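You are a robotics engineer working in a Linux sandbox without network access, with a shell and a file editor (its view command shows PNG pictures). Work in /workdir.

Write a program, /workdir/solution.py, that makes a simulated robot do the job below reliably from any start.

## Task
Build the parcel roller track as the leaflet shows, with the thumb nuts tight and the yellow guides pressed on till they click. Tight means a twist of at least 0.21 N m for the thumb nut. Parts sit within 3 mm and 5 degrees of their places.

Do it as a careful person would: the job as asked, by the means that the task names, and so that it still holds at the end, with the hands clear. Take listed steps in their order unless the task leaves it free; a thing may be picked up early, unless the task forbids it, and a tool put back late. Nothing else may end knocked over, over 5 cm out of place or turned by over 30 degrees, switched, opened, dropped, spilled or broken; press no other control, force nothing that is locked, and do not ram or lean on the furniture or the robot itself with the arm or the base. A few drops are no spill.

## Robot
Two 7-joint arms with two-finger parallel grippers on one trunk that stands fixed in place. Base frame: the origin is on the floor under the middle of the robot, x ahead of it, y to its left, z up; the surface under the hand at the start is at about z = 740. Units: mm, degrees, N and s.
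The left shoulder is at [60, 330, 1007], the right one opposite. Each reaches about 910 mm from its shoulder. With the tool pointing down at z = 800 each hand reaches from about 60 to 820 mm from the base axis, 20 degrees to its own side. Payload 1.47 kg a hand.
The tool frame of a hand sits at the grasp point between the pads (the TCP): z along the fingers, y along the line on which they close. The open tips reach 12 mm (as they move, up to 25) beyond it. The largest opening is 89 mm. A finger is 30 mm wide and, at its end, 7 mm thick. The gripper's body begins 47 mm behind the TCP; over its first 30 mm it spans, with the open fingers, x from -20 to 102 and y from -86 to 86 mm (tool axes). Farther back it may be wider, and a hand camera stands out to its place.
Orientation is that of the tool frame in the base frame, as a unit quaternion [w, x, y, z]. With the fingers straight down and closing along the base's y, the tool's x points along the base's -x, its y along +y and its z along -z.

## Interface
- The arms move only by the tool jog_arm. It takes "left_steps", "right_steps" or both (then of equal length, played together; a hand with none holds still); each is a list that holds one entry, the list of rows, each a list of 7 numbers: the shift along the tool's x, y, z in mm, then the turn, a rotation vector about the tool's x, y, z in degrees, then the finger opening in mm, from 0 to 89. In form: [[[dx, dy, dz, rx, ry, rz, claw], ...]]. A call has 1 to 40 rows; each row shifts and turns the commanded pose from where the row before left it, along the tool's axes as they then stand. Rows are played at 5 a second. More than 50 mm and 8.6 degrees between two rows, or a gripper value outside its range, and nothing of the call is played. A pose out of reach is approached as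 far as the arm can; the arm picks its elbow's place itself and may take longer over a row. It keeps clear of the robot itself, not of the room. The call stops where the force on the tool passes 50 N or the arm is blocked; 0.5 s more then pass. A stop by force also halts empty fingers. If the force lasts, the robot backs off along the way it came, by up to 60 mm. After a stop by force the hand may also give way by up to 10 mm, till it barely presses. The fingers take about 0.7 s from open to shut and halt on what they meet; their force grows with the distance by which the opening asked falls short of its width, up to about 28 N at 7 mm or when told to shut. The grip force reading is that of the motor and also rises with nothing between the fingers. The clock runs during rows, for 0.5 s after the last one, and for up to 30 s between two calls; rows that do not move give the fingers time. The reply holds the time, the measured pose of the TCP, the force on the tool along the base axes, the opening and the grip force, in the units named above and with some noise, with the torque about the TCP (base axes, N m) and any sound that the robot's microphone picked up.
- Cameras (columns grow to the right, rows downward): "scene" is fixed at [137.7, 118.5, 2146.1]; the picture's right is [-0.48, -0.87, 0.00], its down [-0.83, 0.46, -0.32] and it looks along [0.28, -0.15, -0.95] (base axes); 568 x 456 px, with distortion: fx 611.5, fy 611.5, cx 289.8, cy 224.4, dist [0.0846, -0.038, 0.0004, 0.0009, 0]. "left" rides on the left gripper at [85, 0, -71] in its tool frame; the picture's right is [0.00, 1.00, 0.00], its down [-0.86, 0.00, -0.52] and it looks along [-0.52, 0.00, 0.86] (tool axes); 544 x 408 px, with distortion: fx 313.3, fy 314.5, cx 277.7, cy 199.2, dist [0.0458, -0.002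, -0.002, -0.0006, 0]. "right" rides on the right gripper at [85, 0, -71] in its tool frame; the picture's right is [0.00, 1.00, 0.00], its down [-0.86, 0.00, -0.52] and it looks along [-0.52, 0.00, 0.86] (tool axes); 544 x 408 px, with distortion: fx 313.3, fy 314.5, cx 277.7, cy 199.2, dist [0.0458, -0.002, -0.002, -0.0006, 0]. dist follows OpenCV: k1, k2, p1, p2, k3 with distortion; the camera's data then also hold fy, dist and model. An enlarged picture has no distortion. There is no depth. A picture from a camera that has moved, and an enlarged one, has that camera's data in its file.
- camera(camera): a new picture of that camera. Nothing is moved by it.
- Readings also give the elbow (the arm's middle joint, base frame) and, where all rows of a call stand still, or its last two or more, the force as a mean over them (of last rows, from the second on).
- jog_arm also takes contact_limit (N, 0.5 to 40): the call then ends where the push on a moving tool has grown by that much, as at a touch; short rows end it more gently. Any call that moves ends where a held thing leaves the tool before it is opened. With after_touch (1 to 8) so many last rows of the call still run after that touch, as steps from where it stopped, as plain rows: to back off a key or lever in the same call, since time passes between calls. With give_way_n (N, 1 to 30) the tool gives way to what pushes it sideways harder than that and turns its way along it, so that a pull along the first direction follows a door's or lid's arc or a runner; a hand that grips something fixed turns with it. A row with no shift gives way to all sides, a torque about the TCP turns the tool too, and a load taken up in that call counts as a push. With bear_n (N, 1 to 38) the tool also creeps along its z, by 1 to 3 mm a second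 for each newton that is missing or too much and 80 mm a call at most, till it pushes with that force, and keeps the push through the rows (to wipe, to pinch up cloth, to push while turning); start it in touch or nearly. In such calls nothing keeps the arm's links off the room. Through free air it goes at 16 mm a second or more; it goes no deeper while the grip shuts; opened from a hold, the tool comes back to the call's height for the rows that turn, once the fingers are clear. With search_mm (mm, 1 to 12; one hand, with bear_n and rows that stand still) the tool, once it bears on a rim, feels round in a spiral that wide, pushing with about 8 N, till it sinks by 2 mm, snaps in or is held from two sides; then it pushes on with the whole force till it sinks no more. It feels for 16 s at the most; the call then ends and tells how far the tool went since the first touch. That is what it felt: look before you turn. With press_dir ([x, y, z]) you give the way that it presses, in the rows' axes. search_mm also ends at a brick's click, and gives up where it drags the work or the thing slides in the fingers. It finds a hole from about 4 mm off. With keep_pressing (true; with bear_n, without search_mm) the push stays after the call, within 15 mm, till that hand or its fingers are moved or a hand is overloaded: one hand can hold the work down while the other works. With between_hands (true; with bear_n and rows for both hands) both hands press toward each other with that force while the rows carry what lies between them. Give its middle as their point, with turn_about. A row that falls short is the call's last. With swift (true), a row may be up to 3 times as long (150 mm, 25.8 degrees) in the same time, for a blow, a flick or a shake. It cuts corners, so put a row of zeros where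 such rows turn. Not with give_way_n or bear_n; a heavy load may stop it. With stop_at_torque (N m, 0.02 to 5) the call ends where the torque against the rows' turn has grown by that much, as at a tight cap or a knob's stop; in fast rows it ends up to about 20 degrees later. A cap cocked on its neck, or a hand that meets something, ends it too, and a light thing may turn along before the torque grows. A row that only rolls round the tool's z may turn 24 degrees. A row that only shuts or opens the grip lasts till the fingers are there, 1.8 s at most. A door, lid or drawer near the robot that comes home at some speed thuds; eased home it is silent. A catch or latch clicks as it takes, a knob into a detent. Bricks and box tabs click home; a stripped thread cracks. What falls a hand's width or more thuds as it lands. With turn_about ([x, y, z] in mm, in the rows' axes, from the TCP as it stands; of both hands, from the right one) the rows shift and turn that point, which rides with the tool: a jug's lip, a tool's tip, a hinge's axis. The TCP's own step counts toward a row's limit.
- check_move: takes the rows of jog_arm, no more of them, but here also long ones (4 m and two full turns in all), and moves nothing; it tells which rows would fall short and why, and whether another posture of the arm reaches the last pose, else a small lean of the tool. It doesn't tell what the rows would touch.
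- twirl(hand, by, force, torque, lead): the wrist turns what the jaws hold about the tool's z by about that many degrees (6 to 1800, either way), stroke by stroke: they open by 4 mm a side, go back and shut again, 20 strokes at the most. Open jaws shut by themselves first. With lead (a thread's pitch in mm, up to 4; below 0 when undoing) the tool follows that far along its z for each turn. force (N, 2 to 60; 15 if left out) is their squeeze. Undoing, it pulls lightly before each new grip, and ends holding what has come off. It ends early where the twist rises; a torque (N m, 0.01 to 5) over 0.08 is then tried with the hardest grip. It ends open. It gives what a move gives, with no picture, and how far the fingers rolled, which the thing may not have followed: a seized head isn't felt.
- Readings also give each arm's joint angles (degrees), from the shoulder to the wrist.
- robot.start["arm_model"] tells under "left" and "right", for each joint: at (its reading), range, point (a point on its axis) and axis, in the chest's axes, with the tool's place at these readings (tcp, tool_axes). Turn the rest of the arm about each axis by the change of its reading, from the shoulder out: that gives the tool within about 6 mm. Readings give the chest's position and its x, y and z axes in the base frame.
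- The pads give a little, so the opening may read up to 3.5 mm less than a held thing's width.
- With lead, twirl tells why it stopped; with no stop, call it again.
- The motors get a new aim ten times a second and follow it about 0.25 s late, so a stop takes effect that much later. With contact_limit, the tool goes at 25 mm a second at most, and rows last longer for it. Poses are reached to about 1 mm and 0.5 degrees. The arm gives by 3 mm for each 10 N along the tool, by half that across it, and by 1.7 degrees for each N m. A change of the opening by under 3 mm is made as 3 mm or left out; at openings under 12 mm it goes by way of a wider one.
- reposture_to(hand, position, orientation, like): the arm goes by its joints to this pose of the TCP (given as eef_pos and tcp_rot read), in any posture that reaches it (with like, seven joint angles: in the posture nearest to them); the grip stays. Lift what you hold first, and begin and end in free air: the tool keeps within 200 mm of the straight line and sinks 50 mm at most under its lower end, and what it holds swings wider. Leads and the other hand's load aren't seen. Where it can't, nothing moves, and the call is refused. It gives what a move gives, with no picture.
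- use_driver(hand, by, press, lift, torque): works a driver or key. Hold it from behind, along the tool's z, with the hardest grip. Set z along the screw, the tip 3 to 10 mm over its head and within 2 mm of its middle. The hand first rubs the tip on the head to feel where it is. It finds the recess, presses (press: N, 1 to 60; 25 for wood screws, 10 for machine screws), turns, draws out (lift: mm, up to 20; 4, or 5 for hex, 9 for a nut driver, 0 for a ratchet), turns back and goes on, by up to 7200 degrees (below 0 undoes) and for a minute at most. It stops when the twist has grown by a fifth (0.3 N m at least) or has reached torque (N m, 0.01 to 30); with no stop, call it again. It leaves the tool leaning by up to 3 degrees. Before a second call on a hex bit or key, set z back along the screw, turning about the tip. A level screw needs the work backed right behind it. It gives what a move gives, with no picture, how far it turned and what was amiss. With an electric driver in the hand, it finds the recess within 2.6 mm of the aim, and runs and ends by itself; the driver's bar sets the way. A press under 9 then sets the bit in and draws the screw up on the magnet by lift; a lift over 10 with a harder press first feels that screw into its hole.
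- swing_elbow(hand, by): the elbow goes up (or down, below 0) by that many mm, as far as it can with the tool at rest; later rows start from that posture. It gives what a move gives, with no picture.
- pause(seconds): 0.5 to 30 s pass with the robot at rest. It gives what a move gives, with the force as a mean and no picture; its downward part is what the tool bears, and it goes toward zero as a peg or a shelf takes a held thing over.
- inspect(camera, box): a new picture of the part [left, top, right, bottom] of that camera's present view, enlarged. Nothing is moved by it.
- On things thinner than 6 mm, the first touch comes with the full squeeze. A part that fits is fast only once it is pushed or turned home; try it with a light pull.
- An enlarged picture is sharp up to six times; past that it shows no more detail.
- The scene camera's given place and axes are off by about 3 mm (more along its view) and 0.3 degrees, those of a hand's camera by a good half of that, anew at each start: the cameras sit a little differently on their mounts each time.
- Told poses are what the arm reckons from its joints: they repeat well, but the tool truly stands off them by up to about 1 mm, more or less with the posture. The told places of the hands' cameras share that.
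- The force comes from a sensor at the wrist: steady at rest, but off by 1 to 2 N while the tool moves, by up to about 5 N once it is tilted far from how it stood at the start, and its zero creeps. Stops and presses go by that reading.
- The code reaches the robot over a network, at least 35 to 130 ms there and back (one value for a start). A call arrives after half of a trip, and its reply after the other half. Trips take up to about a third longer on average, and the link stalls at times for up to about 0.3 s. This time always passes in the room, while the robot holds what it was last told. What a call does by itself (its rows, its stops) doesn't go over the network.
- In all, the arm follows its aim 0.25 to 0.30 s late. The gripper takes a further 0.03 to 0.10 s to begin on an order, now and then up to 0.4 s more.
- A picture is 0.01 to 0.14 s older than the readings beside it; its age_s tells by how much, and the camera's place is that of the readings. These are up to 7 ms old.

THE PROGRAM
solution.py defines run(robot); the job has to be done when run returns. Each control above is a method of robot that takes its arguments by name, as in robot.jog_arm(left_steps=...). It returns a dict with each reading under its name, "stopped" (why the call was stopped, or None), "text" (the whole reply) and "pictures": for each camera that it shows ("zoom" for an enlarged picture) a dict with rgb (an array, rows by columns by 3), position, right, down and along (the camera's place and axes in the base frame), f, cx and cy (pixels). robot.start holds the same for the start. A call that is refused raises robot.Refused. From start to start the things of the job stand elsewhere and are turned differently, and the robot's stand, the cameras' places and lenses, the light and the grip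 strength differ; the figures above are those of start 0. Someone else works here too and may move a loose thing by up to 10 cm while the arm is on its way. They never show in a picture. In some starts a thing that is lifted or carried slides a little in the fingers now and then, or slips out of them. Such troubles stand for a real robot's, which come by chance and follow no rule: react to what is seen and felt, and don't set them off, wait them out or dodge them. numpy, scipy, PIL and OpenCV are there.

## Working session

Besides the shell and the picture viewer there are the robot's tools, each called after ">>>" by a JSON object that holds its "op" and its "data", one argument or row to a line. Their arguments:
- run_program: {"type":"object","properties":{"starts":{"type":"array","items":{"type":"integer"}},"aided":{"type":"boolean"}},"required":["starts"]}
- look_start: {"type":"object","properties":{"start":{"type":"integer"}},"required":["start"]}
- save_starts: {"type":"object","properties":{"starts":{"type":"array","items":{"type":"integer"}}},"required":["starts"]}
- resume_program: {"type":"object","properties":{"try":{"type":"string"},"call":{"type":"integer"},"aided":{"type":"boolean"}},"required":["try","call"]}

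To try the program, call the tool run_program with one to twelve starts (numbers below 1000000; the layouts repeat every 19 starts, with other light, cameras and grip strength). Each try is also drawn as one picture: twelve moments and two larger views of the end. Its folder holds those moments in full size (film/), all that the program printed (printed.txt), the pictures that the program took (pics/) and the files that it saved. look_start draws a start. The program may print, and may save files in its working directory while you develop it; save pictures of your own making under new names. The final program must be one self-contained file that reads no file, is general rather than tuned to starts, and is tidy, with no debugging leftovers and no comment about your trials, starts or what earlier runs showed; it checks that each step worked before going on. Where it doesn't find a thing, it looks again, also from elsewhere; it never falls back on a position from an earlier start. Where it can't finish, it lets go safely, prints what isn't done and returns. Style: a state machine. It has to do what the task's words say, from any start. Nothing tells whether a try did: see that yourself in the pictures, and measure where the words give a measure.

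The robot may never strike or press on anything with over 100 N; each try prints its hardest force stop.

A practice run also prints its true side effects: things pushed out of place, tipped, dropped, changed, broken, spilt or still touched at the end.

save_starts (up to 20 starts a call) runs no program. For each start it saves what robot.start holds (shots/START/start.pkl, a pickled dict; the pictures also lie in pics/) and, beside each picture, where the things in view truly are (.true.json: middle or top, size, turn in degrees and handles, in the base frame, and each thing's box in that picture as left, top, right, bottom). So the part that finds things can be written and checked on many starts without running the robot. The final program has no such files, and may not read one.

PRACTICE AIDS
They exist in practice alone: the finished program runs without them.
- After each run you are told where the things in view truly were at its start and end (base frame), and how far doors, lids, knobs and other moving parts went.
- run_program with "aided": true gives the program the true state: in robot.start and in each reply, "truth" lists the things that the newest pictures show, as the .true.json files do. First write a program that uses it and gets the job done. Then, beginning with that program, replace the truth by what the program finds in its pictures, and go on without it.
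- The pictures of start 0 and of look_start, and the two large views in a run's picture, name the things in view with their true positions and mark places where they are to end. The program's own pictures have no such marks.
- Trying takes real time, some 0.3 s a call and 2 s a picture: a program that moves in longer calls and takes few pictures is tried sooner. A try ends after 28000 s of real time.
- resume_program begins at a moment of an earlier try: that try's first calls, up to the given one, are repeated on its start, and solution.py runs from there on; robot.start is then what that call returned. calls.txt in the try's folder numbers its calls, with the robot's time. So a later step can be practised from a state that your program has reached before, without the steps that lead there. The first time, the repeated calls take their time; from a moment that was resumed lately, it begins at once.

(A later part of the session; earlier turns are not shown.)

```bash
cd /workdir; cat dev/src/00_head.py dev/src/60_job.py
```

```text
"""Builds the parcel roller track: rails, thumb nuts, rollers, side guides and end stop.

Things are found by fitting the edges of their models to the pictures: first in wide views of the
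table, then closely with the camera of the hand that takes them. The job is a state machine (class
Job). Lengths are in mm, angles in degrees and forces in N; a pose is a 4 x 4 matrix, in the base
frame unless stated.
"""
import itertools
import math
import re
from dataclasses import dataclass, replace
from enum import Enum, auto
from functools import cached_property, lru_cache

import cv2
import numpy as np
from scipy.optimize import linear_sum_assignment
from scipy.spatial import ConvexHull
from scipy.spatial.transform import Rotation

TABLE_Z, MAT_Z, BED_Z = 740.0, 749.0, 756.0


# --------------------------------------------------------------------------------------------
# Poses
# --------------------------------------------------------------------------------------------

def make_pose(position, axes):
    pose = np.eye(4)
    pose[:3, :3], pose[:3, 3] = axes, position
    return pose


def shift(x=0.0, y=0.0, z=0.0):
    return make_pose((x, y, z), np.eye(3))


def turn(x=0.0, y=0.0, z=0.0):
    """The pose that turns by the rotation vector (x, y, z)."""
    return make_pose((0, 0, 0), cv2.Rodrigues(np.radians([x, y, z]))[0])


def twist(six):
    return shift(*six[:3]) @ turn(*six[3:])


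def untwist(pose):
    return np.r_[pose[:3, 3], Rotation.from_matrix(pose[:3, :3]).as_rotvec(degrees=True)]


def invert(pose):
    return make_pose(-pose[:3, :3].T @ pose[:3, 3], pose[:3, :3].T)


def place(pose, points):
    return np.asarray(points, float) @ pose[:3, :3].T + pose[:3, 3]


def raised(pose, by):
    return shift(z=by) @ pose


def heading_of(vector):
    return math.degrees(math.atan2(vector[1], vector[0]))


def wrap(angle, period=360.0):
    return (angle + period / 2) % period - period / 2


def levelled(pose):
    """The pose with its z set upright."""
    return shift(*pose[:3, 3]) @ turn(z=heading_of(pose[:3, 0]))


def angle_between(a, b):
    return math.degrees(math.acos(max(-1.0, min(1.0, float(np.dot(a, b))))))


def apart(a, b):
    return float(np.linalg.norm(a[:3, 3] - b[:3, 3]))


def ramp(value, zero, one):
    return np.clip((value - zero) / (one - zero), 0.0, 1.0)
# --------------------------------------------------------------------------------------------
# The job
# --------------------------------------------------------------------------------------------

MOST_TROUBLES, MOST_TRIES, MOST_STROKES = 24, 12, 48
FREE_AIR_Z = 885.0          # a hand above this is clear of the track and all parts
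WORK_X = 650.0              # how far ahead the bed is looked for first
SWING, WIDE_SWING = 5, 25   # by which a carried part may turn between the pads; in a poor grip
VANTAGES = ((-210, 250, 510, 0),    # for wide views, from the bed: ahead, aside, height, heading
            (-140, 430, 380, 20),
            (-140, 90, 380, -20))
SEATED, TIGHT = 0.25, 0.34  # N m; the second has a margin over the 0.21 asked for
OUT_OF_PLACE = "may have left its seat"


class State(Enum):
    CALIBRATE = auto()      # find how the hand cameras sit
    FIND_BED = auto()       # find the bed, and with it the mat
    CHECK_BED = auto()      # look at it closely
    SURVEY = auto()         # find the loose parts
    CHOOSE = auto()         # take the next place in the leaflet's order, and a part for it
    LOOK = auto()           # look at that part closely
    APPROACH = auto()       # plan, and bring the open hand over it
    GRIP = auto()
    TURN_OVER = auto()      # pass a long part that lay the wrong way up to the other hand
    SET_DOWN = auto()       # put it on the mat, to take it anew
    PLACE = auto()          # bring it to its place and feel it in
    CHECK = auto()          # see that it sits there
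    TIGHTEN = auto()
    PRESS = auto()
    REVIEW = auto()         # look over the whole track after a step of the leaflet
    RECOVER = auto()        # let go and get clear after a trouble
    END = auto()


def squared(held):
    """A part's pose in the tool frame once the pads have centred and aligned it."""
    x = held[:3, 0] * (1, 0, 1) / math.hypot(held[0, 0], held[2, 0])
    y = np.array([0.0, math.copysign(1.0, held[1, 1]), 0.0])
    return make_pose(held[:3, 3] * (1, 0, 1), np.c_[x, y, np.cross(x, y)])


class Job:
    """The state machine. Each state is the method of its name, and returns the next state."""

    def __init__(self, robot):
        self.robot = robot
        self.arms = [Arm(robot, side) for side in ("right", "left")]
        self.arm = self.arms[0]         # the one at work; the other is parked
        self.table, self.bed_known = None, False
        self.slot = self.part = self.plan = self.close_up = self.after_grip = None
        self.held = None                # the pose of self.part in the tool frame while it is held
        self.phantoms = []              # parts that a closer look did not bear out
        self.misses = 0                 # such looks in a row; each next one is from another side
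        self.reviewed, self.troubles = set(), 0

    def run(self):
        state = State.CALIBRATE
        while state is not State.END:
            state = self.step(state)
        slots = self.table.slots if self.table else make_slots()
        left = [f"the {slot.kind.name} of place {number} {slot.doubt or 'is not fitted'}"
                for number, slot in enumerate(slots, 1) if slot.doubt or not slot.done]
        print("Not done: " + "; ".join(left) if left else "The roller track is built.")

    def step(self, state):
        try:
            return getattr(self, state.name.lower())()
        except (Trouble, self.robot.Refused) as trouble:
            print(f"Trouble in {state.name}: {trouble}")
            self.troubles += 1
            for arm in self.arms:
                if not isinstance(trouble, Trouble):
                    arm.aim = arm.pose
            if self.troubles > MOST_TROUBLES + 3:
                return State.END
            carrying = self.held is not None and self.arm.grips
            return State.SET_DOWN if carrying and state is not State.SET_DOWN else State.RECOVER

    # ---- moving and looking ----

    def go(self, arm, target, opening=None, swing=SWING):
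        """Takes the arm and its load to the target, over all that is in the way."""
        if arm is not self.arm:
            self.park()
            self.arm = arm
        arm.unpark(arm.azimuth(target[:3, 3]))
        things = self.table.things() if self.table else []
        widths = arm.width, opening or arm.width
        points = np.vstack([hand_points(round(width)) for width in widths])
        if self.held is None:
            level = FREE_AIR_Z - 15 if math.dist(arm.aim[:2, 3], target[:2, 3]) > 120 else 0
            arm.move(*route(arm, target, points, things, 12, level), opening=opening)
        else:
            points = np.vstack([points, *(place(turn(y=angle) @ self.held, self.part.lie.shape.skin)
                                          for angle in (-swing, swing))])
            arm.move(*route(arm, target, points, things, 9), step=30)

    def park(self):
        arm = self.arm
        try:
            if not arm.parked:
                self.go(arm, arm.gate(arm.azimuth(arm.aim[:3, 3])), WIDE_OPEN)
        except Trouble:
            if arm.pose[2, 3] < FREE_AIR_Z:
                raise
        arm.park()

    def view_of(self, corners, arm, heading=None):
        """A hand camera's view of the corners; that arm's if it can get there."""
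        for arm in sorted(self.arms, key=lambda other: other is not arm):
            way = heading_of(arm.aim[:3, 0]) if heading is None else heading
            tool = arm.viewpoint(corners, way)
            if tool is not None:
                self.go(arm, tool, WIDE_OPEN)
                return arm.look()
        raise Trouble("no hand camera can see the place")

    def nearer_arm(self, point):
        return min(self.arms, key=lambda arm: math.dist(arm.shoulder, point))

    def overviews(self):
        """Sets of wide views: both hands' from several places, then the scene camera's."""
        self.park()
        for arm in self.arms:
            arm.park()
        centre = self.table.room[:3, 3] if self.table else np.array([WORK_X, 0.0, BED_Z])
        for spot in VANTAGES:
            poses = {arm: arm.vantage(centre, *spot) for arm in self.arms}
            yield (arm.overview(pose) for arm, pose in poses.items() if arm.slack(pose) > 5)
        yield [enlarged_view(self.robot, "scene")]

    def locate_track(self, view, least=SEEN):
        """Updates the bed's pose from a hand camera's view of it and its rails."""
        table = self.table
        others = table.laid(NUT, GUIDE, STOP)
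        if self.held is not None:
            others.append((self.part.lie.shape, self.arm.pose @ self.held))
        prior = on_mat(table.bed)
        rough = search([view], table.track, prior, (5, 5, 0, 0, 0, 1.25), others)
        fit = refine([view], table.track, rough, (1.7, 1.7, 0.7, 0.01, 0.01, 0.4), others, prior)
        self.bed_known = fit.match > least
        if not self.bed_known:
            raise Trouble("the bed is not where it was")
        table.bed = fit.pose

    def locate_held(self, view):
        """Updates how the part sits in the fingers. Returns whether the view shows it there."""
        fit = fit_held_guide if self.part.kind is GUIDE else fit_held
        pose = fit(view, self.part.lie, self.arm.pose @ self.held)
        if pose is not None:
            self.held = invert(self.arm.pose) @ pose
        return pose is not None

    def locate_laid(self, view, slot):
        """The pose, in the bed's frame, in which the view shows the slot's part; or None."""
        table, shape = self.table, slot.kind.upright.shape
        others, expected = table.assembly(but=slot), table.bed @ slot.found
        spans = (15 if slot.kind is GUIDE else 6, 6, 0, 0, 0, 30 if slot.kind is NUT else 2)
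        near, astray = (refine([view], shape, pose, (1, 1, 1, 0.1, 1, 10), others)
                        for pose in (expected, search([view], shape, expected, spans, others)))
        fit = astray if astray.match > near.match + 0.03 else near
        return invert(table.bed) @ fit.pose if fit.match > SEEN else None

    def make_plan(self):
        """How to take the part, and the state that follows the grip."""
        arms, part, table = self.arms, self.part, self.table
        if part.lie is part.kind.upright:
            plan, after = plan_carry(arms, part, slot_goals(table, self.slot), table), State.PLACE
        elif part.kind.is_long:
            plan, after = plan_turn_over(arms, part, table), State.TURN_OVER
        else:
            goals = mat_goals(table, part, tipped=True)
            plan, after = plan_carry(arms, part, goals, table), State.SET_DOWN
        if plan is None:
            plan, after = plan_carry(arms, part, mat_goals(table, part), table), State.SET_DOWN
        return plan, after

    def update_part(self, part):
        self.table.loose = [part] + [other for other in self.table.loose if other is not self.part
                                     and not (other.kind is part.kind and clash(other, part))]
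        self.part = part

    def let_go(self):
        self.arm.set_fingers(round(self.part.lie.width + RELEASE_GAP))
        self.held = None

    def leave_in(self, slot, fast):
        """Lets go of the part in the slot; fast tells whether it has caught there."""
        self.let_go()
        self.slot, slot.engaged = slot, fast
        self.table.record(slot, raised(self.table.seat(slot), slot.kind.proud))
        return State.CHECK

    def take_again(self, found, why):
        """Counts the slot's part as loose again, where it was found."""
        slot, table = self.slot, self.table
        print(f"The {slot.kind.name} {why}; it is taken again.")
        table.loose.append(Part(slot.kind, slot.kind.upright, table.bed @ found))
        table.record(slot, None)
        return State.CHOOSE

    def finish_slot(self):
        kind, self.slot.done = self.slot.kind, True
        if kind in self.reviewed or not all(slot.done for slot in self.table.slots_of(kind)):
            return State.CHOOSE
        return State.REVIEW

    # ---- states ----

    def calibrate(self):
        for arm in self.arms:
            arm.park()
        for arm in self.arms[::-1]:
            self.arm = arm
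            arm.calibrate()
        return State.FIND_BED

    def find_bed(self):
        for view in itertools.chain.from_iterable(self.overviews()):
            seen = find_track(view, self.table.built() if self.table else BED)
            if seen is not None:
                self.table = self.table or Table(seen)
                self.table.bed = seen
                return State.CHECK_BED
        raise Trouble("the bed is nowhere to be seen")

    def check_bed(self):
        table = self.table
        view = self.view_of(place(table.bed, BED.box), self.arm, 0)
        table.bed = search([view], table.built(), on_mat(table.bed), (28, 28, 0, 0, 0, 4))
        self.locate_track(view, PLAINLY_SEEN)
        if self.slot is None:
            table.room = on_mat(table.bed)
        return State.SURVEY

    def survey(self):
        table, found = self.table, []
        wanted = [slot.kind for slot in table.slots if slot.found is None]
        for views in self.overviews() if wanted else ():
            found = find_parts(list(views), table, self.phantoms, found)
            if sum(sureness > PLAINLY_SEEN for sureness, _ in found) == len(wanted):
                break
        table.loose = [part for _, part in found]
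        if wanted and not any(part.kind is wanted[0] for part in table.loose):
            self.phantoms, self.troubles = [], self.troubles + MOST_TROUBLES // 3
            raise Trouble(f"no {wanted[0].name} is to be seen")
        return State.CHOOSE

    def choose(self):
        table = self.table
        slot = self.slot = next((slot for slot in table.slots if not slot.done), None)
        if slot is None or (slot.tries >= MOST_TRIES and not slot.engaged):
            self.park()
            return State.END
        if slot.tries >= MOST_TRIES:
            slot.doubt = "may not be fast"
            return self.finish_slot()
        slot.tries += 1
        if self.arm.twisted:
            self.park()
        if slot.found is not None:
            return State.CHECK
        self.part = table.part_for(slot)
        return State.LOOK if self.part else State.SURVEY

    def look(self):
        guess, kind, table = self.part, self.part.kind, self.table
        plan, _ = self.make_plan()
        arm = plan.arm if plan else self.nearer_arm(guess.pose[:3, 3])
        heading = (heading_of(plan.grip[:3, 0]) if plan else 0) + 100 * self.misses
        view = self.view_of(place(guess.pose, guess.lie.shape.box), arm, heading)
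        part, fit = fit_best(view, kind, look_alikes(kind, guess.pose), table, True)
        if fit.match < PLAINLY_SEEN:
            paint_out_assembly(view, table)
            nearby = bar_candidates(view, kind.paint, kind.bar, guess.pose, [(-240, 240)] * 2, 3)
            guesses = [*(pose for _, pose in nearby), guess.pose]
            part, fit = fit_best(view, kind, guesses, table, True)
        if fit.match < SEEN or not table.spans(part):
            self.phantoms.append(guess)
            self.misses += 1
            raise Trouble(f"the {kind.name} is not where it seemed to be")
        self.close_up, self.misses = view, 0
        self.update_part(fit_closely([view], part, table))
        return State.APPROACH if apart(part.pose, guess.pose) < 25 else State.CHOOSE

    def approach(self):
        part = self.part
        plan, self.after_grip = self.make_plan()
        if plan is None:
            self.table.awkward.append(part.pose)
            raise Trouble(f"no hand can get at the {part.kind.name}")
        self.go(plan.arm, raised(plan.grip, part.lie.depth + 40), plan.opening)
        view, shape, others = plan.arm.look(), part.lie.shape, self.table.assembly()
        rough = search([view], shape, part.pose, (5, 5, 0, 0, 0, 2), others)
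        fit = refine([view], shape, rough, (3, *LEVEL_SPREAD[1:]), others)
        if fit.match < SEEN:
            self.table.failed_grips.append(plan.grip)
            return State.CHOOSE
        seen = replace(part, pose=fit.pose)
        self.update_part(fit_closely([self.close_up, view], seen, self.table))
        if self.part.lie is not part.lie or apart(self.part.pose, part.pose) > 6:
            return State.CHOOSE
        moved = self.part.pose @ invert(part.pose)
        if part.lie.is_round or angle_between(moved[:3, 0], (1, 0, 0)) > 90:
            moved = shift(*self.part.pose[:3, 3] - part.pose[:3, 3])
        self.plan = replace(plan, grip=moved @ plan.grip,
                            part=replace(plan.part, pose=moved @ plan.part.pose))
        return State.GRIP

    def grip(self):
        arm, plan, part = self.arm, self.plan, self.part
        above = part.lie.depth + 5
        self.table.failed_grips.append(plan.grip)
        arm.move(raised(plan.grip, above))
        if arm.feel((0, 0, -above), TOUCH + 1, step=4) and arm.pose[2, 3] > plan.grip[2, 3] + 4:
            raise Trouble(f"the fingers met something on their way to the {part.kind.name}")
        arm.set_fingers(0)
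        if not -4.5 < arm.width - part.lie.width < 3:
            width = arm.width
            arm.set_fingers(plan.opening)
            raise Trouble(f"the fingers shut to {width} mm on the {part.kind.name}")
        self.table.failed_grips.pop()
        self.held = squared(invert(arm.pose) @ plan.part.pose)
        self.table.loose.remove(part)
        if part.kind is ROLLER and not self.table.over_bed(part.pose[:3, 3]):
            self.table.chocks.append(levelled(part.pose))
        if arm.tug(12):
            return self.after_grip
        for slot in self.table.empty_slots(part.kind):
            if apart(part.pose, self.table.bed @ slot.home) < 10:
                return self.leave_in(slot, fast=True)
        self.let_go()
        self.table.awkward.append(part.pose)
        raise Trouble(f"the {part.kind.name} is held fast")

    def turn_over(self):
        giver, part, table = self.arm, self.part, self.table
        taker = next(arm for arm in self.arms if arm is not giver)
        offer = self.plan.goal @ invert(self.held)
        giver.move(raised(giver.aim, 70), step=30)
        self.go(giver, offer, swing=WIDE_SWING)
        if not (self.locate_held(giver.look()) and giver.grips):
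            raise Trouble(f"the {part.kind.name} is not in the fingers as it was")
        upright, take = taker_grip(part, giver.pose @ self.held, invert(self.held)[0, 3])
        ready = take @ shift(z=-70)
        try:
            taker.unpark(0)
            taker.move(ready, opening=45)
            taker.move(take @ shift(z=-30))
            if taker.feel(30 * take[:3, 2], TOUCH + 1):
                raise Trouble(f"the other hand bumped into the {part.kind.name}")
            taker.set_fingers(0)
            if not -4.5 < taker.width - part.kind.upright.width < 3:
                raise Trouble(f"the other hand missed the {part.kind.name}")
        except Trouble:
            taker.set_fingers(45)
            taker.move(taker.aim @ shift(z=-70), taker.gate(0))
            taker.park()
            raise
        self.part, self.arm = Part(part.kind, part.kind.upright, upright), taker
        self.held, self.plan = squared(invert(taker.pose) @ upright), None
        giver.set_fingers(50)
        giver.move(giver.aim @ shift(z=-70), giver.gate(0))
        giver.park()
        if part.kind is RAIL:
            self.plan = plan_held(taker, self.part, self.held, slot_goals(table, self.slot), table)
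        return State.PLACE if self.plan else State.SET_DOWN

    def set_down(self):
        arm, part, table = self.arm, self.part, self.table
        if not arm.tug(12):
            raise Trouble(f"the {part.kind.name} is held fast")
        tipped = self.plan is not None and abs(self.plan.goal[2, 0]) > 0.9
        plan = plan_held(arm, part, self.held, mat_goals(table, part, tipped), table)
        if plan is None:
            raise Trouble(f"there is no room to set the {part.kind.name} down")
        goal = plan.goal
        self.go(arm, raised(goal, 25) @ invert(self.held), swing=WIDE_SWING)
        above = 8 if self.locate_held(arm.look()) else 25
        arm.move(raised(goal, above) @ invert(self.held))
        arm.feel((0, 0, -above - 12), TOUCH, step=2)
        self.let_go()
        table.loose.append(Part(part.kind, part.kind.upright, goal @ turn(y=90)) if tipped
                           else replace(part, pose=goal))
        grip = arm.aim
        arm.move(raised(grip, 45))
        if self.plan is not None and self.after_grip is not State.SET_DOWN:
            table.failed_grips.append(grip)
            self.park()
        return State.CHOOSE if self.bed_known else State.FIND_BED

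    def place(self):
        arm, slot, table, kind = self.arm, self.slot, self.table, self.slot.kind
        in_bed = invert(table.bed) @ self.plan.goal
        leeway = 3.2 + kind.upright.shape.high[1] * abs(in_bed[2, 1]) * (kind is not ROLLER)
        droop = 0.1 * abs(invert(self.held)[0, 3])
        self.go(arm, raised(self.plan.goal, kind.entry + 10 + droop) @ invert(self.held))
        idle = arm.force
        for peck in peck_offsets(kind):
            view = arm.look()
            if not self.locate_held(view):
                raise Trouble(f"the {kind.name} is not in the fingers as it was")
            self.locate_track(view)
            tool = table.bed @ in_bed @ peck @ invert(self.held)
            hand = place(tool, hand_points(round(kind.upright.width + RELEASE_GAP)))
            if arm.slack(tool) < 0 or overlap(table.things(), hand, 0.0) > 2:
                raise Trouble(f"the {kind.name} has slid too far in the fingers")
            arm.move(raised(tool, kind.entry + 4), step=20)
            touched = arm.lower(tool[2, 3] + leeway, idle)
            clicked = touched and kind.bedding > 0 and arm.press(kind.bedding)
            if clicked or (touched and arm.pose[2, 3] - tool[2, 3] < leeway):
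                return self.leave_in(slot, fast=clicked)
            if not arm.tug(max(tool[2, 3] + kind.entry + 10 - arm.aim[2, 3], 6)):
                return self.leave_in(slot, fast=True)
        raise Trouble(f"the {kind.name} does not go into its place")

    def check(self):
        slot, table, kind = self.slot, self.table, self.slot.kind
        view = self.view_of(place(table.bed @ slot.found, kind.upright.shape.box), self.arm)
        self.locate_track(view)
        found = self.locate_laid(view, slot)
        sideways, high, angle = table.misfit(slot, found)
        if sideways < 2.3 and high < kind.proud + 3.3 and angle < (2 if kind.is_long else 6):
            table.record(slot, found)
        elif not slot.engaged:
            return self.take_again(slot.found if found is None else found, "is not in its place")
        if kind is NUT:
            return State.TIGHTEN
        return State.PRESS if kind.push else self.finish_slot()

    def tighten(self):
        slot, table = self.slot, self.table
        height = float(np.clip(slot.found[2, 3] - slot.home[2, 3], 0, NUT.proud))
        knob = place(table.bed @ slot.home, (0, 0, KNOB_Z + height))
        plan = plan_stroke(self.arms, knob, table, slot)
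        if plan is None:
            raise Trouble("no hand can turn the thumb nut")
        arm, start = plan.arm, plan.grip
        self.go(arm, raised(start, 28), plan.opening)
        if arm.feel((0, 0, -28), TOUCH + 1, step=4):
            raise Trouble("the fingers met something on their way to the thumb nut")
        idle, tight, slot.engaged = arm.force, arm.torque[2] + TIGHT, True
        for count in range(MOST_STROKES):
            late = 0 if height else 10 * (count % 3)    # to meet the ribs of a nut at rest anew
            arm.grip_anew(start @ turn(z=late), plan.opening)
            if not -4.5 < arm.width - NUT.upright.width < 5:
                slot.engaged = False
                raise Trouble("the thumb nut is not between the fingers")
            if arm.stroke(STROKE - late, SEATED):
                arm.grip_anew(start, plan.opening)
                if arm.wring(STROKE, tight):
                    arm.set_fingers(plan.opening)
                    slot.found = slot.home
                    return self.finish_slot()
            sink = min(height, THREAD_PITCH * STROKE / 360)
            start = shift(*GIVE_ACROSS / 3 * (arm.force - idle)[:2], -sink) @ start
            height -= sink
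            slot.found = raised(slot.home, height)
        arm.set_fingers(plan.opening)
        return self.take_again(slot.found, "does not get tight")

    def press(self):
        slot, table, kind = self.slot, self.table, self.slot.kind
        top = place(table.bed @ slot.found, (0, 0, kind.upright.shape.high[2]))
        plan = plan_press(self.arms, top, table, slot)
        if plan is None:
            raise Trouble(f"no hand can press on the {kind.name}")
        arm = plan.arm
        self.go(arm, raised(plan.grip, 20), 0)
        if not arm.feel((0, 0, -30), TOUCH, step=2):
            raise Trouble(f"the {kind.name} is not under the fingers")
        slot.engaged |= arm.press(kind.push)
        high = arm.pose[2, 3] - plan.grip[2, 3] + slot.found[2, 3] - slot.home[2, 3]
        arm.move(raised(arm.aim, 25))
        if not slot.engaged and (kind is GUIDE or high > 2.8):
            return self.take_again(slot.found, "has not gone home")
        slot.found = raised(slot.found, slot.home[2, 3] - slot.found[2, 3])
        return self.finish_slot()

    def review(self):
        table, kind = self.table, self.slot.kind
        view = self.view_of(place(table.bed, BED.box), self.arm, 0)
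        self.locate_track(view)
        self.reviewed.add(kind)
        for slot in table.slots:
            if slot.found is not None:
                found = self.locate_laid(view, slot)
                sideways, high, angle = table.misfit(slot, found)
                if sideways < 3 and high < 3 and angle < 5:
                    slot.doubt = slot.doubt.replace(OUT_OF_PLACE, "")
                    if slot.kind is RAIL and kind is NUT:
                        table.record(slot, found)
                elif slot.kind is kind:
                    slot.done = False
                else:
                    slot.doubt = OUT_OF_PLACE
        return State.CHOOSE

    def recover(self):
        arm = self.arm
        if self.held is not None and arm.grips:
            arm.feel((0, 0, TABLE_Z - arm.aim[2, 3]), TOUCH, step=4)
        self.held = None
        arm.set_fingers(min(round(arm.width + RELEASE_GAP), WIDE_OPEN))
        self.park()
        if self.troubles > MOST_TROUBLES:
            return State.END
        if self.table is None:
            return State.CALIBRATE
        return State.CHECK_BED if self.bed_known else State.FIND_BED


def run(robot):
    Job(robot).run()
```

```bash
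cd /workdir; cat dev/src/40_arm.py dev/src/50_plan.py
```

```text
# --------------------------------------------------------------------------------------------
# Arms
# --------------------------------------------------------------------------------------------

DOWN = turn(x=180)
WIDE_OPEN = 89.0
ARM_STRETCH, WRIST_OFFSET, WRIST_TO_TCP, ROLL_LIMIT = 640.0, 76.0, 247.0, 150.0
GIVE_DOWN, GIVE_ACROSS = 0.4, 0.15      # mm per N
TOUCH, TUG = 3.0, 7.0                   # N
PARK_JOINTS, WORK_JOINTS = [-30, -10, 0, 130, 0, 60, 0], [0, 0, 0, 120, 0, 60, 0]


class Trouble(Exception):
    """A step did not work; the job has to look at the table again."""


def tool_pose(position, heading, lean=0.0):
    """Fingers down and the camera toward heading; lean tips the fingers toward the camera."""
    return shift(*position) @ turn(z=heading) @ DOWN @ turn(y=lean)


class Arm:
    """One arm with its gripper and camera. aim is the pose last commanded."""

    def __init__(self, robot, side):
        self.robot, self.side, self.reading = robot, side, robot.start
        chest = make_pose(robot.start["chest position"], np.transpose(robot.start["chest axes"]))
        self.shoulder = place(chest, robot.start["arm_model"][side]["point"][0])
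        outward = math.copysign(1.0, self.shoulder[1])
        self.park_pose = tool_pose(self.shoulder + (200, 190 * outward, -7), 30 * outward)
        self.aim, self.opening = self.pose, self.width
        self.mount_fix, self.clicks = None, 0
        self.lens = self.corrected(View(robot.start["pictures"][side]))

    @property
    def pose(self):
        w, x, y, z = self.reading[self.side + "_tcp_rot"]
        return make_pose(self.reading[self.side + "_eef_pos"],
                         Rotation.from_quat([x, y, z, w]).as_matrix())

    @property
    def width(self):
        return float(self.reading[self.side + "_width"])

    @property
    def force(self):
        return np.array(self.reading[self.side + "_contact_force"], float)

    @property
    def torque(self):
        return np.array(self.reading[self.side + "_wrist_torque"], float)

    @property
    def parked(self):
        return apart(self.aim, self.park_pose) < 20

    @property
    def twisted(self):
        """Whether the shoulder has swung round toward the end of its range."""
        return abs(self.reading[self.side + "_joint angles"][0]) > 110

    @property
    def grips(self):
        """Whether the fingers are shut on something."""
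        return self.opening == 0 and self.width > 3

    def azimuth(self, point):
        return heading_of(point - self.shoulder)

    def slack(self, tool):
        """By how many mm the pose lies within reach; below 0 it does not."""
        wrist = tool[:3, 3] - WRIST_TO_TCP * tool[:3, 2] - self.shoulder
        x, y, z = wrist @ tool[:3, :3]
        if abs(math.degrees(math.atan2(y, x))) > ROLL_LIMIT:
            return -100.0
        return ARM_STRETCH - math.hypot(z, math.hypot(x, y) - WRIST_OFFSET)

    def drawn_in(self, tool):
        """The pose, moved toward the shoulder by as much as it lies out of reach."""
        back = np.clip(1.5 * (3 - self.slack(tool)), 0, 30)
        return shift(*place(turn(z=self.azimuth(tool[:3, 3])), (-back, 0, 0))) @ tool

    def strain(self, tool):
        """A cost for working at the pose and just above it; infinite out of reach."""
        slack = min(self.slack(tool), self.slack(raised(tool, 50)) + 4)
        if slack < 5:
            return math.inf
        aside = wrap(heading_of(tool[:3, 0]) - self.azimuth(tool[:3, 3]))
        return max(30 - slack, 0) / 15 + abs(aside) / 120

    def path(self, start, end, shares):
        """Poses on the line from start to end; the camera swings round the wrist's far side."""
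        ends = []
        for pose in (start, end):
            axis = np.cross((0, 0, -1), pose[:3, 2])
            angle = math.degrees(math.atan2(np.linalg.norm(axis), -pose[2, 2]))
            tilt = axis * angle / max(np.linalg.norm(axis), 1e-12)
            outward = self.azimuth(pose[:3, 3])
            heading = outward + wrap(heading_of((turn(*-tilt) @ pose)[:3, 0]) - outward)
            ends.append(np.r_[pose[:3, 3], tilt, heading])
        return [twist(mix[:6]) @ turn(z=mix[6]) @ DOWN
                for mix in (ends[0] + share * (ends[1] - ends[0]) for share in shares)]

    def eased(self, start, end, step):
        """One pose per row, at most step apart, that starts and ends gently."""
        coarse = self.path(start, end, np.linspace(0, 1, 9))
        swing = sum(np.linalg.norm(untwist(invert(a) @ b)[3:]) for a, b in zip(coarse, coarse[1:]))
        needed = max(apart(start, end) / step, swing / 7.8)
        for count in itertools.count(1):
            rank = np.arange(1, count + 1)
            sizes = np.minimum(0.4 * np.minimum(rank, rank[::-1]), 1.0)
            if sizes.sum() >= needed:
                return self.path(start, end, sizes.cumsum() / sizes.sum())

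    def rows_to(self, poses, opening=None):
        """The rows that lead through the poses; they become the aim."""
        self.opening = self.opening if opening is None else float(opening)
        rows = []
        for pose in poses:
            rows.append([*untwist(invert(self.aim) @ pose).round(5).tolist(), self.opening])
            self.aim = pose
        return rows

    def play(self, rows, **options):
        """Plays the rows. Returns whether a touch that was asked for ended them."""
        for first in range(0, len(rows), 40):
            steps = {self.side + "_steps": [rows[first:first + 40]]}
            self.reading = self.robot.jog_arm(**steps, **options)
            self.clicks += bool(re.search("heard.*(snap|click)", self.reading["text"]))
            why = self.reading["stopped"]
            if why and options and "asked" in why:
                return True
            if why:
                self.aim = self.pose
                raise Trouble(f"the {self.side} arm stopped: {why}")
        return False

    def move(self, *stations, opening=None, step=45.0):
        """Goes through free air by way of the stations. The fingers move after the first."""
        rows = []
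        for station in stations:
            if not np.allclose(station, self.aim):
                rows += self.rows_to([*self.eased(self.aim, station, step), station])
            self.opening = self.opening if opening is None else float(opening)
        self.play(rows or self.rows_to([self.aim] * 2))
        miss = untwist(invert(self.aim) @ self.pose)
        if np.linalg.norm(miss[:3]) > 6 or np.linalg.norm(miss[3:]) > 3:
            if np.linalg.norm(self.force) < TUG:
                self.aim = self.pose
            raise Trouble(f"the {self.side} arm fell short")
        self.aim = self.aim @ twist(miss * (1.0 if np.linalg.norm(miss[:3]) > 1.8 else 0.2))

    def feel(self, offset, limit, step=3.0):
        """Shifts the tool by offset until something pushes back. Returns whether it did."""
        start, offset = self.aim, np.asarray(offset, float)
        count = math.ceil(np.linalg.norm(offset) / step)
        rows = self.rows_to([shift(*offset * k / count) @ start for k in range(1, count + 1)])
        touched = self.play(rows, contact_limit=limit)
        if touched:
            gone = (self.pose[:3, 3] - start[:3, 3]) @ offset / (offset @ offset)
            self.aim = shift(*offset * gone) @ start
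        return touched

    def lower(self, level, idle):
        """Lowers what is held till it rests below level or sinks no further.

        It gives way to pushes from the side; idle is the force with the load hanging free.
        Returns whether the load came to rest.
        """
        for _ in range(8):
            height = self.aim[2, 3]
            if not self.feel((0, 0, level - 13 - height), TOUCH, step=2):
                return False
            aside = (self.force - idle)[:2]
            if np.linalg.norm(aside) > 0.8:
                self.play(self.rows_to([shift(*2 * GIVE_ACROSS * aside) @ self.aim] * 2))
            if not level < self.aim[2, 3] < height - 1.2:
                break
        return True

    def tug(self, height):
        """Lifts what is held by height, gently. Returns whether it came, and was not held fast."""
        return not self.feel((0, 0, height), TUG + max(self.force[2], 0.0))

    def press(self, force):
        """From a touch, pushes down up to this force and eases off. Returns whether it clicked.

        It gives up where the fingers begin to slide off.
        """
        start, idle, clicks = self.pose, self.force, self.clicks
        for _ in range(25):
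            push = self.force - idle
            sliding = math.dist(start[:2, 3], self.pose[:2, 3]) > 3
            if self.clicks > clicks or push[2] >= force or sliding:
                break
            down = np.clip(GIVE_DOWN * (force - push[2]), 1.5, 4.0)
            self.play(self.rows_to([shift(*GIVE_ACROSS * push[:2], -down) @ self.aim] * 3))
        self.play(self.rows_to([*self.eased(self.aim, self.pose, 20), self.pose]))
        return self.clicks > clicks

    def grip_anew(self, start, opening):
        """Opens the fingers, rolls back to start and shuts them there."""
        back = untwist(invert(self.aim) @ start)[5]
        way_back = [self.aim @ turn(z=back * share) for share in np.linspace(0, 1, 4)]
        self.play(self.rows_to([*way_back, start], opening) + self.rows_to([start], 0))

    def stroke(self, angle, torque):
        """Rolls by angle. Returns whether it met this torque on the way."""
        rows = self.rows_to([self.aim @ turn(z=angle * share) for share in (1 / 3, 2 / 3, 1, 1)])
        met = self.play(rows, stop_at_torque=torque)
        if met:
            self.aim = self.pose
        return met

    def wring(self, angle, torque):
        """Rolls by angle at most, in small steps, till the upward torque reads this much at rest."""
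        for _ in range(round(angle / 3.5)):
            self.play(self.rows_to([self.aim @ turn(z=3.5)]))
            if self.torque[2] >= torque:
                return True
        return False

    def set_fingers(self, opening):
        self.play(self.rows_to([self.aim] * 2, opening))

    def reposture(self, pose, like):
        x, y, z, w = Rotation.from_matrix(pose[:3, :3]).as_quat().tolist()
        self.reading = self.robot.reposture_to(hand=self.side, position=pose[:3, 3].tolist(),
                                               orientation=[w, x, y, z], like=like)
        self.aim = pose if apart(pose, self.pose) < 3 else self.pose

    def gate(self, azimuth):
        """A high pose well out from the shoulder, by which the arm leaves and enters its park.

        It goes between the two by its joints; a straight line so near the shoulder would twist it.
        """
        outward = shift(*self.shoulder[:2], 960) @ turn(z=azimuth)
        return tool_pose(place(outward, (480, 0, 0)), azimuth)

    def park(self):
        if not self.parked:
            self.reposture(self.park_pose, PARK_JOINTS)

    def unpark(self, azimuth):
        if self.parked:
            self.reposture(self.gate(azimuth), WORK_JOINTS)

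    def corrected(self, view):
        """The view of its camera, with the camera's mount corrected and the fingers masked."""
        if self.mount_fix is not None:
            view.pose = view.pose @ self.mount_fix
        view.blind |= view.mask([place(self.pose, piece) for piece in finger_blocks(self.width)])
        return view

    def picture(self):
        return self.robot.camera(camera=self.side)["pictures"][self.side]

    def look(self):
        return self.corrected(View(self.picture()))

    def vantage(self, centre, ahead, aside, height, heading):
        """The tool's pose for a wide view; aside and heading count toward the arm's own side."""
        outward = np.sign(self.shoulder[1])
        return tool_pose(centre + (ahead, outward * aside, height), outward * heading, 33)

    def overview(self, vantage):
        """From its park, takes an enlarged view at the vantage and goes back."""
        self.reposture(vantage, WORK_JOINTS)
        view = self.corrected(enlarged_view(self.robot, self.side))
        self.park()
        return view

    def calibrate(self):
        """Finds how the camera truly sits, from its view of the open fingers on several grounds."""
        views = []
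        for lean, azimuth in itertools.product((40, 20), (-20, 0, 20)):
            self.unpark(azimuth)
            self.move(self.gate(azimuth) @ turn(y=lean), opening=WIDE_OPEN)
            views.append(View(self.picture()))
            views[-1].pose = camera = invert(self.pose) @ views[-1].pose
            if len(views) % 3 == 0 and (fit := fit_finger_tips(views)).match > WELL_SEEN:
                self.mount_fix = invert(camera) @ CAMERA_TILT @ invert(fit.pose) @ camera
                break
        self.move(self.gate(azimuth))
        self.park()

    def viewpoint(self, corners, heading):
        """The best tool pose from which the camera sees all the corners, or None."""
        centre, found = corners.mean(axis=0), []
        outward = self.azimuth(centre)
        for way, lean, distance in itertools.product(
                (outward, *(heading + 45 * k for k in range(-4, 4))),
                (0, 15, 30, 45), (170, 210, 250, 300, 360)):
            tool = tool_pose((0, 0, 0), way, lean)
            camera = tool @ CAMERA_IN_TOOL
            ray = camera[:3, :3] @ (0, -0.1, 1)
            tool[:3, 3] = centre - distance * ray - camera[:3, 3]
            self.lens.pose = tool @ CAMERA_IN_TOOL
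            if (tool[2, 3] > 850 and self.slack(tool) > 3
                    and self.lens.shows(self.lens.pixel(corners), 14).all()):
                cost = distance / 100 + abs(wrap(way - heading)) / 45 + abs(lean - 10) / 25
                found.append((cost, tool))
        return min(found, key=lambda entry: entry[0])[1] if found else None


def enlarged_view(robot, camera):
    """A camera's whole picture, put together from enlarged parts."""
    whole = robot.camera(camera=camera)["pictures"][camera]
    height, width = whole["rgb"].shape[:2]
    boxes = [[round(left * width), round(top * height),
              round((left + 0.375) * width), round((top + 0.375) * height)]
             for left, top in itertools.product((0.0, 0.3125, 0.625), repeat=2)]
    tiles = [robot.inspect(camera=camera, box=box)["pictures"]["zoom"] for box in boxes]
    return stitch(whole, tiles)
# --------------------------------------------------------------------------------------------
# Planning
# --------------------------------------------------------------------------------------------

LEANS = (0, 10, -10, 20, -20, 30, 45, 60)
RELEASE_GAP = 6.0                       # by which the fingers open to let go
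MIDWAY = shift(450, 0, MAT_Z)           # where both arms reach well
STROKE, THREAD_PITCH = 70.0, 1.25


@dataclass
class Plan:
    """How an arm takes a part, and where the part is to go."""
    arm: Arm
    part: Part
    grip: np.ndarray        # the tool's pose
    goal: np.ndarray        # the part's pose
    cost: float
    opening: float = WIDE_OPEN

    @property
    def held(self):
        return invert(self.grip) @ self.part.pose


def tilt_of(tool):
    return angle_between(tool[:3, 2], (0, 0, -1))


def grip_pose(lie, pose, spot, flip=0, lean=0):
    """The tool's pose that grips a part at a spot along its x."""
    inset = 5.0
    return (pose @ shift(spot, 0, lie.shape.high[2] - lie.depth + inset) @ turn(z=flip) @ DOWN
            @ turn(y=lean) @ shift(z=inset - tip_reach(lie.width)))


def rolled(pose, shape, roll):
    """The pose turned about the line along the foot of its shape."""
    foot = shift(z=shape.low[2] + 2)
    return pose @ foot @ turn(x=roll) @ invert(foot)


def grips(arm, part, table):
    """The ways in which the arm can grip the part, as plans without a goal.

    Where the reach is short, the fingers roll a long part a little as they close on it.
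    """
    lie = part.lie
    ways = range(0, 180, 30) if lie.is_round else (0,)
    rolls = (0, 6, -6, 9, -9, 12, -12) if part.kind.is_long else (0,)
    for way, spot, flip, lean in itertools.product(ways, lie.spots, (0, 180), LEANS):
        for roll in rolls:
            pose = rolled(part.pose @ turn(z=way), lie.shape, roll)
            grip = grip_pose(lie, pose, spot, flip, lean)
            if arm.strain(grip) == math.inf:
                continue
            failures = sum(apart(grip, failed) < 18 and abs(grip[:3, 1] @ failed[:3, 1]) > 0.95
                           for failed in table.failed_grips)
            blind = lie is GUIDE.upright and not shows_guide_end(grip @ CAMERA_IN_TOOL, pose)
            cost = (arm.strain(grip) + abs(spot) / 22 + abs(lean) / 15 + abs(roll)
                    + 0.5 * arm.parked + 3 * failures + 4 * blind)
            yield Plan(arm, replace(part, pose=pose), grip, None, cost)
            break


def make_room(plan, things, goal_things=None):
    """Sets the plan's opening and lifts its grip to get the hand clear. Returns whether it is."""
    lie, to_tool = plan.part.lie, invert(plan.held)
    least = overlap([(lie.shape, np.eye(4))], place(to_tool, hand_points(lie.width + 7)), 2.5)
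    if goal_things:
        hand = place(plan.goal @ to_tool, hand_points(lie.width + RELEASE_GAP))
        least = max(least, overlap(goal_things, hand, 0.5) / max(plan.goal[2, 2], 1e-3))
    for gap, spare in ((20, 6), (13, 6), (8, 6), (8, 0)):
        hands = np.vstack([hand_points(lie.width + more) for more in (0, gap, gap + spare)])
        lift = max(0.0, least, overlap(things, place(plan.grip, hands), 1.0))
        if lift <= 15 * abs(to_tool[2, 0]) + 2:
            plan.grip, plan.opening = plan.part.pose @ raised(to_tool, lift), lie.width + gap
            plan.cost += lift / 4 + (spare == 0)
            return True
    return False


def cheapest(plans, is_clear, tries=150):
    """The cheapest of the plans that is clear. The test may add to a plan's cost."""
    best = None
    for plan in sorted(plans, key=lambda plan: plan.cost)[:tries]:
        if best and plan.cost >= best.cost:
            break
        if is_clear(plan) and (not best or plan.cost < best.cost):
            best = plan
    return best


def carry_cost(arm, grip, tool):
    if tilt_of(tool) > 50:
        return math.inf
    return arm.strain(tool) + tilt_of(tool) / 30 + angle_between(grip[:3, 0], tool[:3, 0]) / 180


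def plan_carry(arms, part, goals, table):
    """The best plan that takes the part to one of the goals, which are (cost, pose) pairs."""
    plans = []
    for plan in (plan for arm in arms for plan in grips(arm, part, table)):
        to_tool = invert(plan.held)
        for cost, goal in goals:
            cost += plan.cost + carry_cost(plan.arm, plan.grip, goal @ to_tool)
            if cost < math.inf:
                plans.append(replace(plan, goal=goal, cost=cost))
    things = table.things(but=part)
    return cheapest(plans, lambda plan: make_room(plan, things, things))


def slot_goals(table, slot):
    """The poses in which a part may be brought to the slot.

    To gain reach, a long one may come a little rolled about its foot.
    """
    seat = raised(table.bed @ table.seat(slot), slot.kind.proud)
    ways = range(0, 360, 30) if slot.kind is NUT else (0, 180)
    rolls = np.arange(-15, 15.1, 1.5) if slot.kind.is_long else (0,)
    shape = slot.kind.upright.shape
    return [(abs(roll) / 4 + roll ** 2 / 20, rolled(seat @ turn(z=way), shape, roll))
            for way in ways for roll in rolls]


def mat_goals(table, part, tipped=False, count=8):
    """Poses on free spots of the mat, near where both arms reach. tipped stands the part's x up."""
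    shape, goals = part.lie.shape, []
    reach = shape.size.max() / 2
    half = (reach + 8, 40) if part.kind.is_long else (reach + 25, reach + 25)
    room = block(*(np.linspace(-h, h, round(h / 3)) for h in half), (0.5,))
    foot = room[[0, -1]].clip(-140, 140)
    height = shape.high[0 if tipped else 2]
    things = table.things(but=part)
    spots = [(apart(spot, MIDWAY) / 100 + way / 30, spot) for x, y, way in
             itertools.product(range(-400, 401, 15), range(-190, 100, 20), (0, 90))
             for spot in [table.room @ shift(x, y, MAT_Z - BED_Z) @ turn(z=way)]]
    for cost, spot in sorted(spots, key=lambda entry: entry[0]):
        if table.over_mat(place(spot, foot)).all() and overlap(things, place(spot, room), 0.0) <= 0:
            goals += [(cost, raised(spot, height) @ turn(z=way) @ turn(y=-90 * tipped))
                      for way in ((0, 180) if part.kind.is_long else range(0, 360, 45))]
            count -= 1
        if not count:
            break
    return goals


def plan_held(arm, part, held, goals, table):
    """The plan with the best of the goals for a part that is in the hand already, or None."""
    plans = [Plan(arm, part, tool, goal, cost + carry_cost(arm, arm.aim, tool))
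             for cost, goal in goals for tool in [goal @ invert(held)]]
    hand, things = hand_points(round(part.lie.width + RELEASE_GAP)), table.things()
    return cheapest([plan for plan in plans if plan.cost < math.inf],
                    lambda plan: overlap(things, place(plan.grip, hand), 0.0) < 1.5)


def taker_grip(part, pose, spot):
    """The upright pose of a part held at the meeting, and the other hand's grip beside spot."""
    upright = pose @ turn(x=part.lie.roll)
    along = (pose @ shift(spot))[:3, 3] - pose[:3, 3]
    spot = -math.copysign(part.kind.passing[1], along @ upright[:3, 0])
    return upright, grip_pose(part.kind.upright, upright, spot, 0 if upright[0, 0] > 0 else 180)


def plan_turn_over(arms, part, table):
    """The best plan by which one hand offers a long part so that the other gets it upright."""
    plans, meeting = [], shift(np.clip(table.room[0, 3] - 130, 480, 600), 0, 950)
    for giver, taker in (arms, arms[::-1]):
        roll = -math.copysign(part.lie.roll / 2, giver.shoulder[1])
        for plan, way in itertools.product(grips(giver, part, table), (0, 180)):
            goal = meeting @ turn(x=roll) @ turn(z=way)
            offer, spot = goal @ invert(plan.held), invert(plan.held)[0, 3]
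            upright, take = taker_grip(part, goal, spot)
            if (abs(spot) > 0.75 * part.kind.passing[0] and upright[2, 2] > -0.1
                    and offer[0, 0] > 0.9 and min(giver.slack(offer), taker.slack(take)) > 20):
                plans.append(replace(plan, goal=goal))
    things = table.things(but=part)
    return cheapest(plans, lambda plan: make_room(plan, things))


def plan_stroke(arms, knob, table, slot):
    """The arm and the tool's pose at the start of a stroke, for turning a nut by its knob.

    In mid stroke the fingers close across the rail; where the reach is short the tool leans out.
    """
    plans, opening = [], 42
    for arm, way, tilt in itertools.product(arms, (0, 180), range(0, 21, 4)):
        outward = turn(z=arm.azimuth(knob))
        start = (shift(*knob) @ outward @ turn(y=-tilt) @ invert(outward)
                 @ turn(z=heading_of(table.bed[:3, 0]) + way + STROKE / 2) @ DOWN
                 @ shift(z=6 - tip_reach(NUT.upright.width)))
        strain = max(arm.strain(start), arm.strain(start @ turn(z=STROKE)))
        if strain < math.inf:
            plans.append(Plan(arm, None, start, None, strain + tilt / 3.5 + arm.parked, opening))
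    things = table.things(but=slot)
    swept = np.vstack([place(turn(z=angle), hand_points(opening)) for angle in (0, STROKE)])
    return cheapest(plans, lambda plan: overlap(things, place(plan.grip, swept), 0.0) <= 0)


def plan_press(arms, point, table, slot):
    """The arm and the tool's pose for pressing on point with the tips of the shut fingers."""
    plans = []
    for arm, lean in itertools.product(arms, (0, 10, 20, 30, 40)):
        tool = tool_pose(point, arm.azimuth(point), lean) @ shift(14 * (lean > 0), 0, -tip_reach(0))
        if arm.strain(tool) < math.inf:
            plans.append(Plan(arm, None, tool, None, arm.strain(tool) + lean / 10 + arm.parked))
    things = table.things(but=slot)
    return cheapest(plans, lambda plan: overlap(things, place(plan.grip, hand_points(0)), 0.0) <= 0)


def route(arm, target, points, things, margin, level=0.0):
    """Stations up, across and down, as low as lets the tool's points pass over the things."""
    level = max(level, min(arm.aim[2, 3], target[2, 3]))
    swing = angle_between(arm.aim[:3, 0], target[:3, 0])
    shares = np.linspace(0, 1, 3 + round(apart(arm.aim, target) / 12 + swing / 5))
    while True:
        ends = [arm.drawn_in(raised(pose, level - pose[2, 3])) if level > pose[2, 3] else pose
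                for pose in (arm.aim, target)]
        swept = np.vstack([place(pose, points) for pose in arm.path(*ends, shares)])
        lift = overlap(things, swept, margin)
        if lift <= 0:
            return [*ends, target]
        level += lift + 1


def peck_offsets(kind):
    """Small offsets from a place at which to feel for it, the nearest first."""
    steps = itertools.product(*(range(-2, 3) if size else (0,) for size in kind.pecks))
    nearest = sorted(steps, key=lambda k: (np.square(k) @ (0.8, 0.9, 1), k))[:13]
    return [shift(x, y) @ turn(z=angle) for x, y, angle in np.multiply(nearest, kind.pecks)]
```

```bash
cd /workdir; cat dev/lg.sh; cat runs/040_start210/printed.txt | head -60; ls runs/040_start210; wc runs/040_start210/log.txt
```

```text
#!/bin/bash
# lg.sh run from to : log between two call numbers (all) ; lg.sh run : short
if [ -z "$2" ]; then grep -v '^   #\|^  found\|TROUBLE' runs/$1/log.txt | cut -c1-220
else awk -v a=$2 -v b=$3 '{ if ($1 ~ /^#/) c=substr($1,2)+0; if ($2=="call") c=$3+0; if (c>=a && c<=b) print }' runs/$1/log.txt | grep -v '^  found' | sed 's/jog_arm //' | cut -c1-260; fi
Trouble in PLACE: the rail is not in the fingers as it was
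Trouble in SET_DOWN: the left arm stopped: stopped in row 14 (left hand): the held thing left the tool; the commanded pose is now the measured one
Trouble in LOOK: the rail is not where it seemed to be
Trouble in LOOK: the rail is not where it seemed to be
Trouble in PLACE: the rail does not go into its place
Trouble in LOOK: the rail is not where it seemed to be
Trouble in PLACE: the rail is not in the fingers as it was
Trouble in SET_DOWN: the left arm fell short
Trouble in PLACE: the left arm stopped: stopped in row 12 (left hand): the held thing left the tool; the commanded pose is now the measured one
t=2150 calls=1243 pics=434 cpu=621 troubles=9 done=xxxxxxxxxxxxxxxx []
calls.txt
film
film.png
log.txt
looks.pkl
over.pkl
pics
printed.txt
snap
solution.py
  1662  24991 163781 runs/040_start210/log.txt
```

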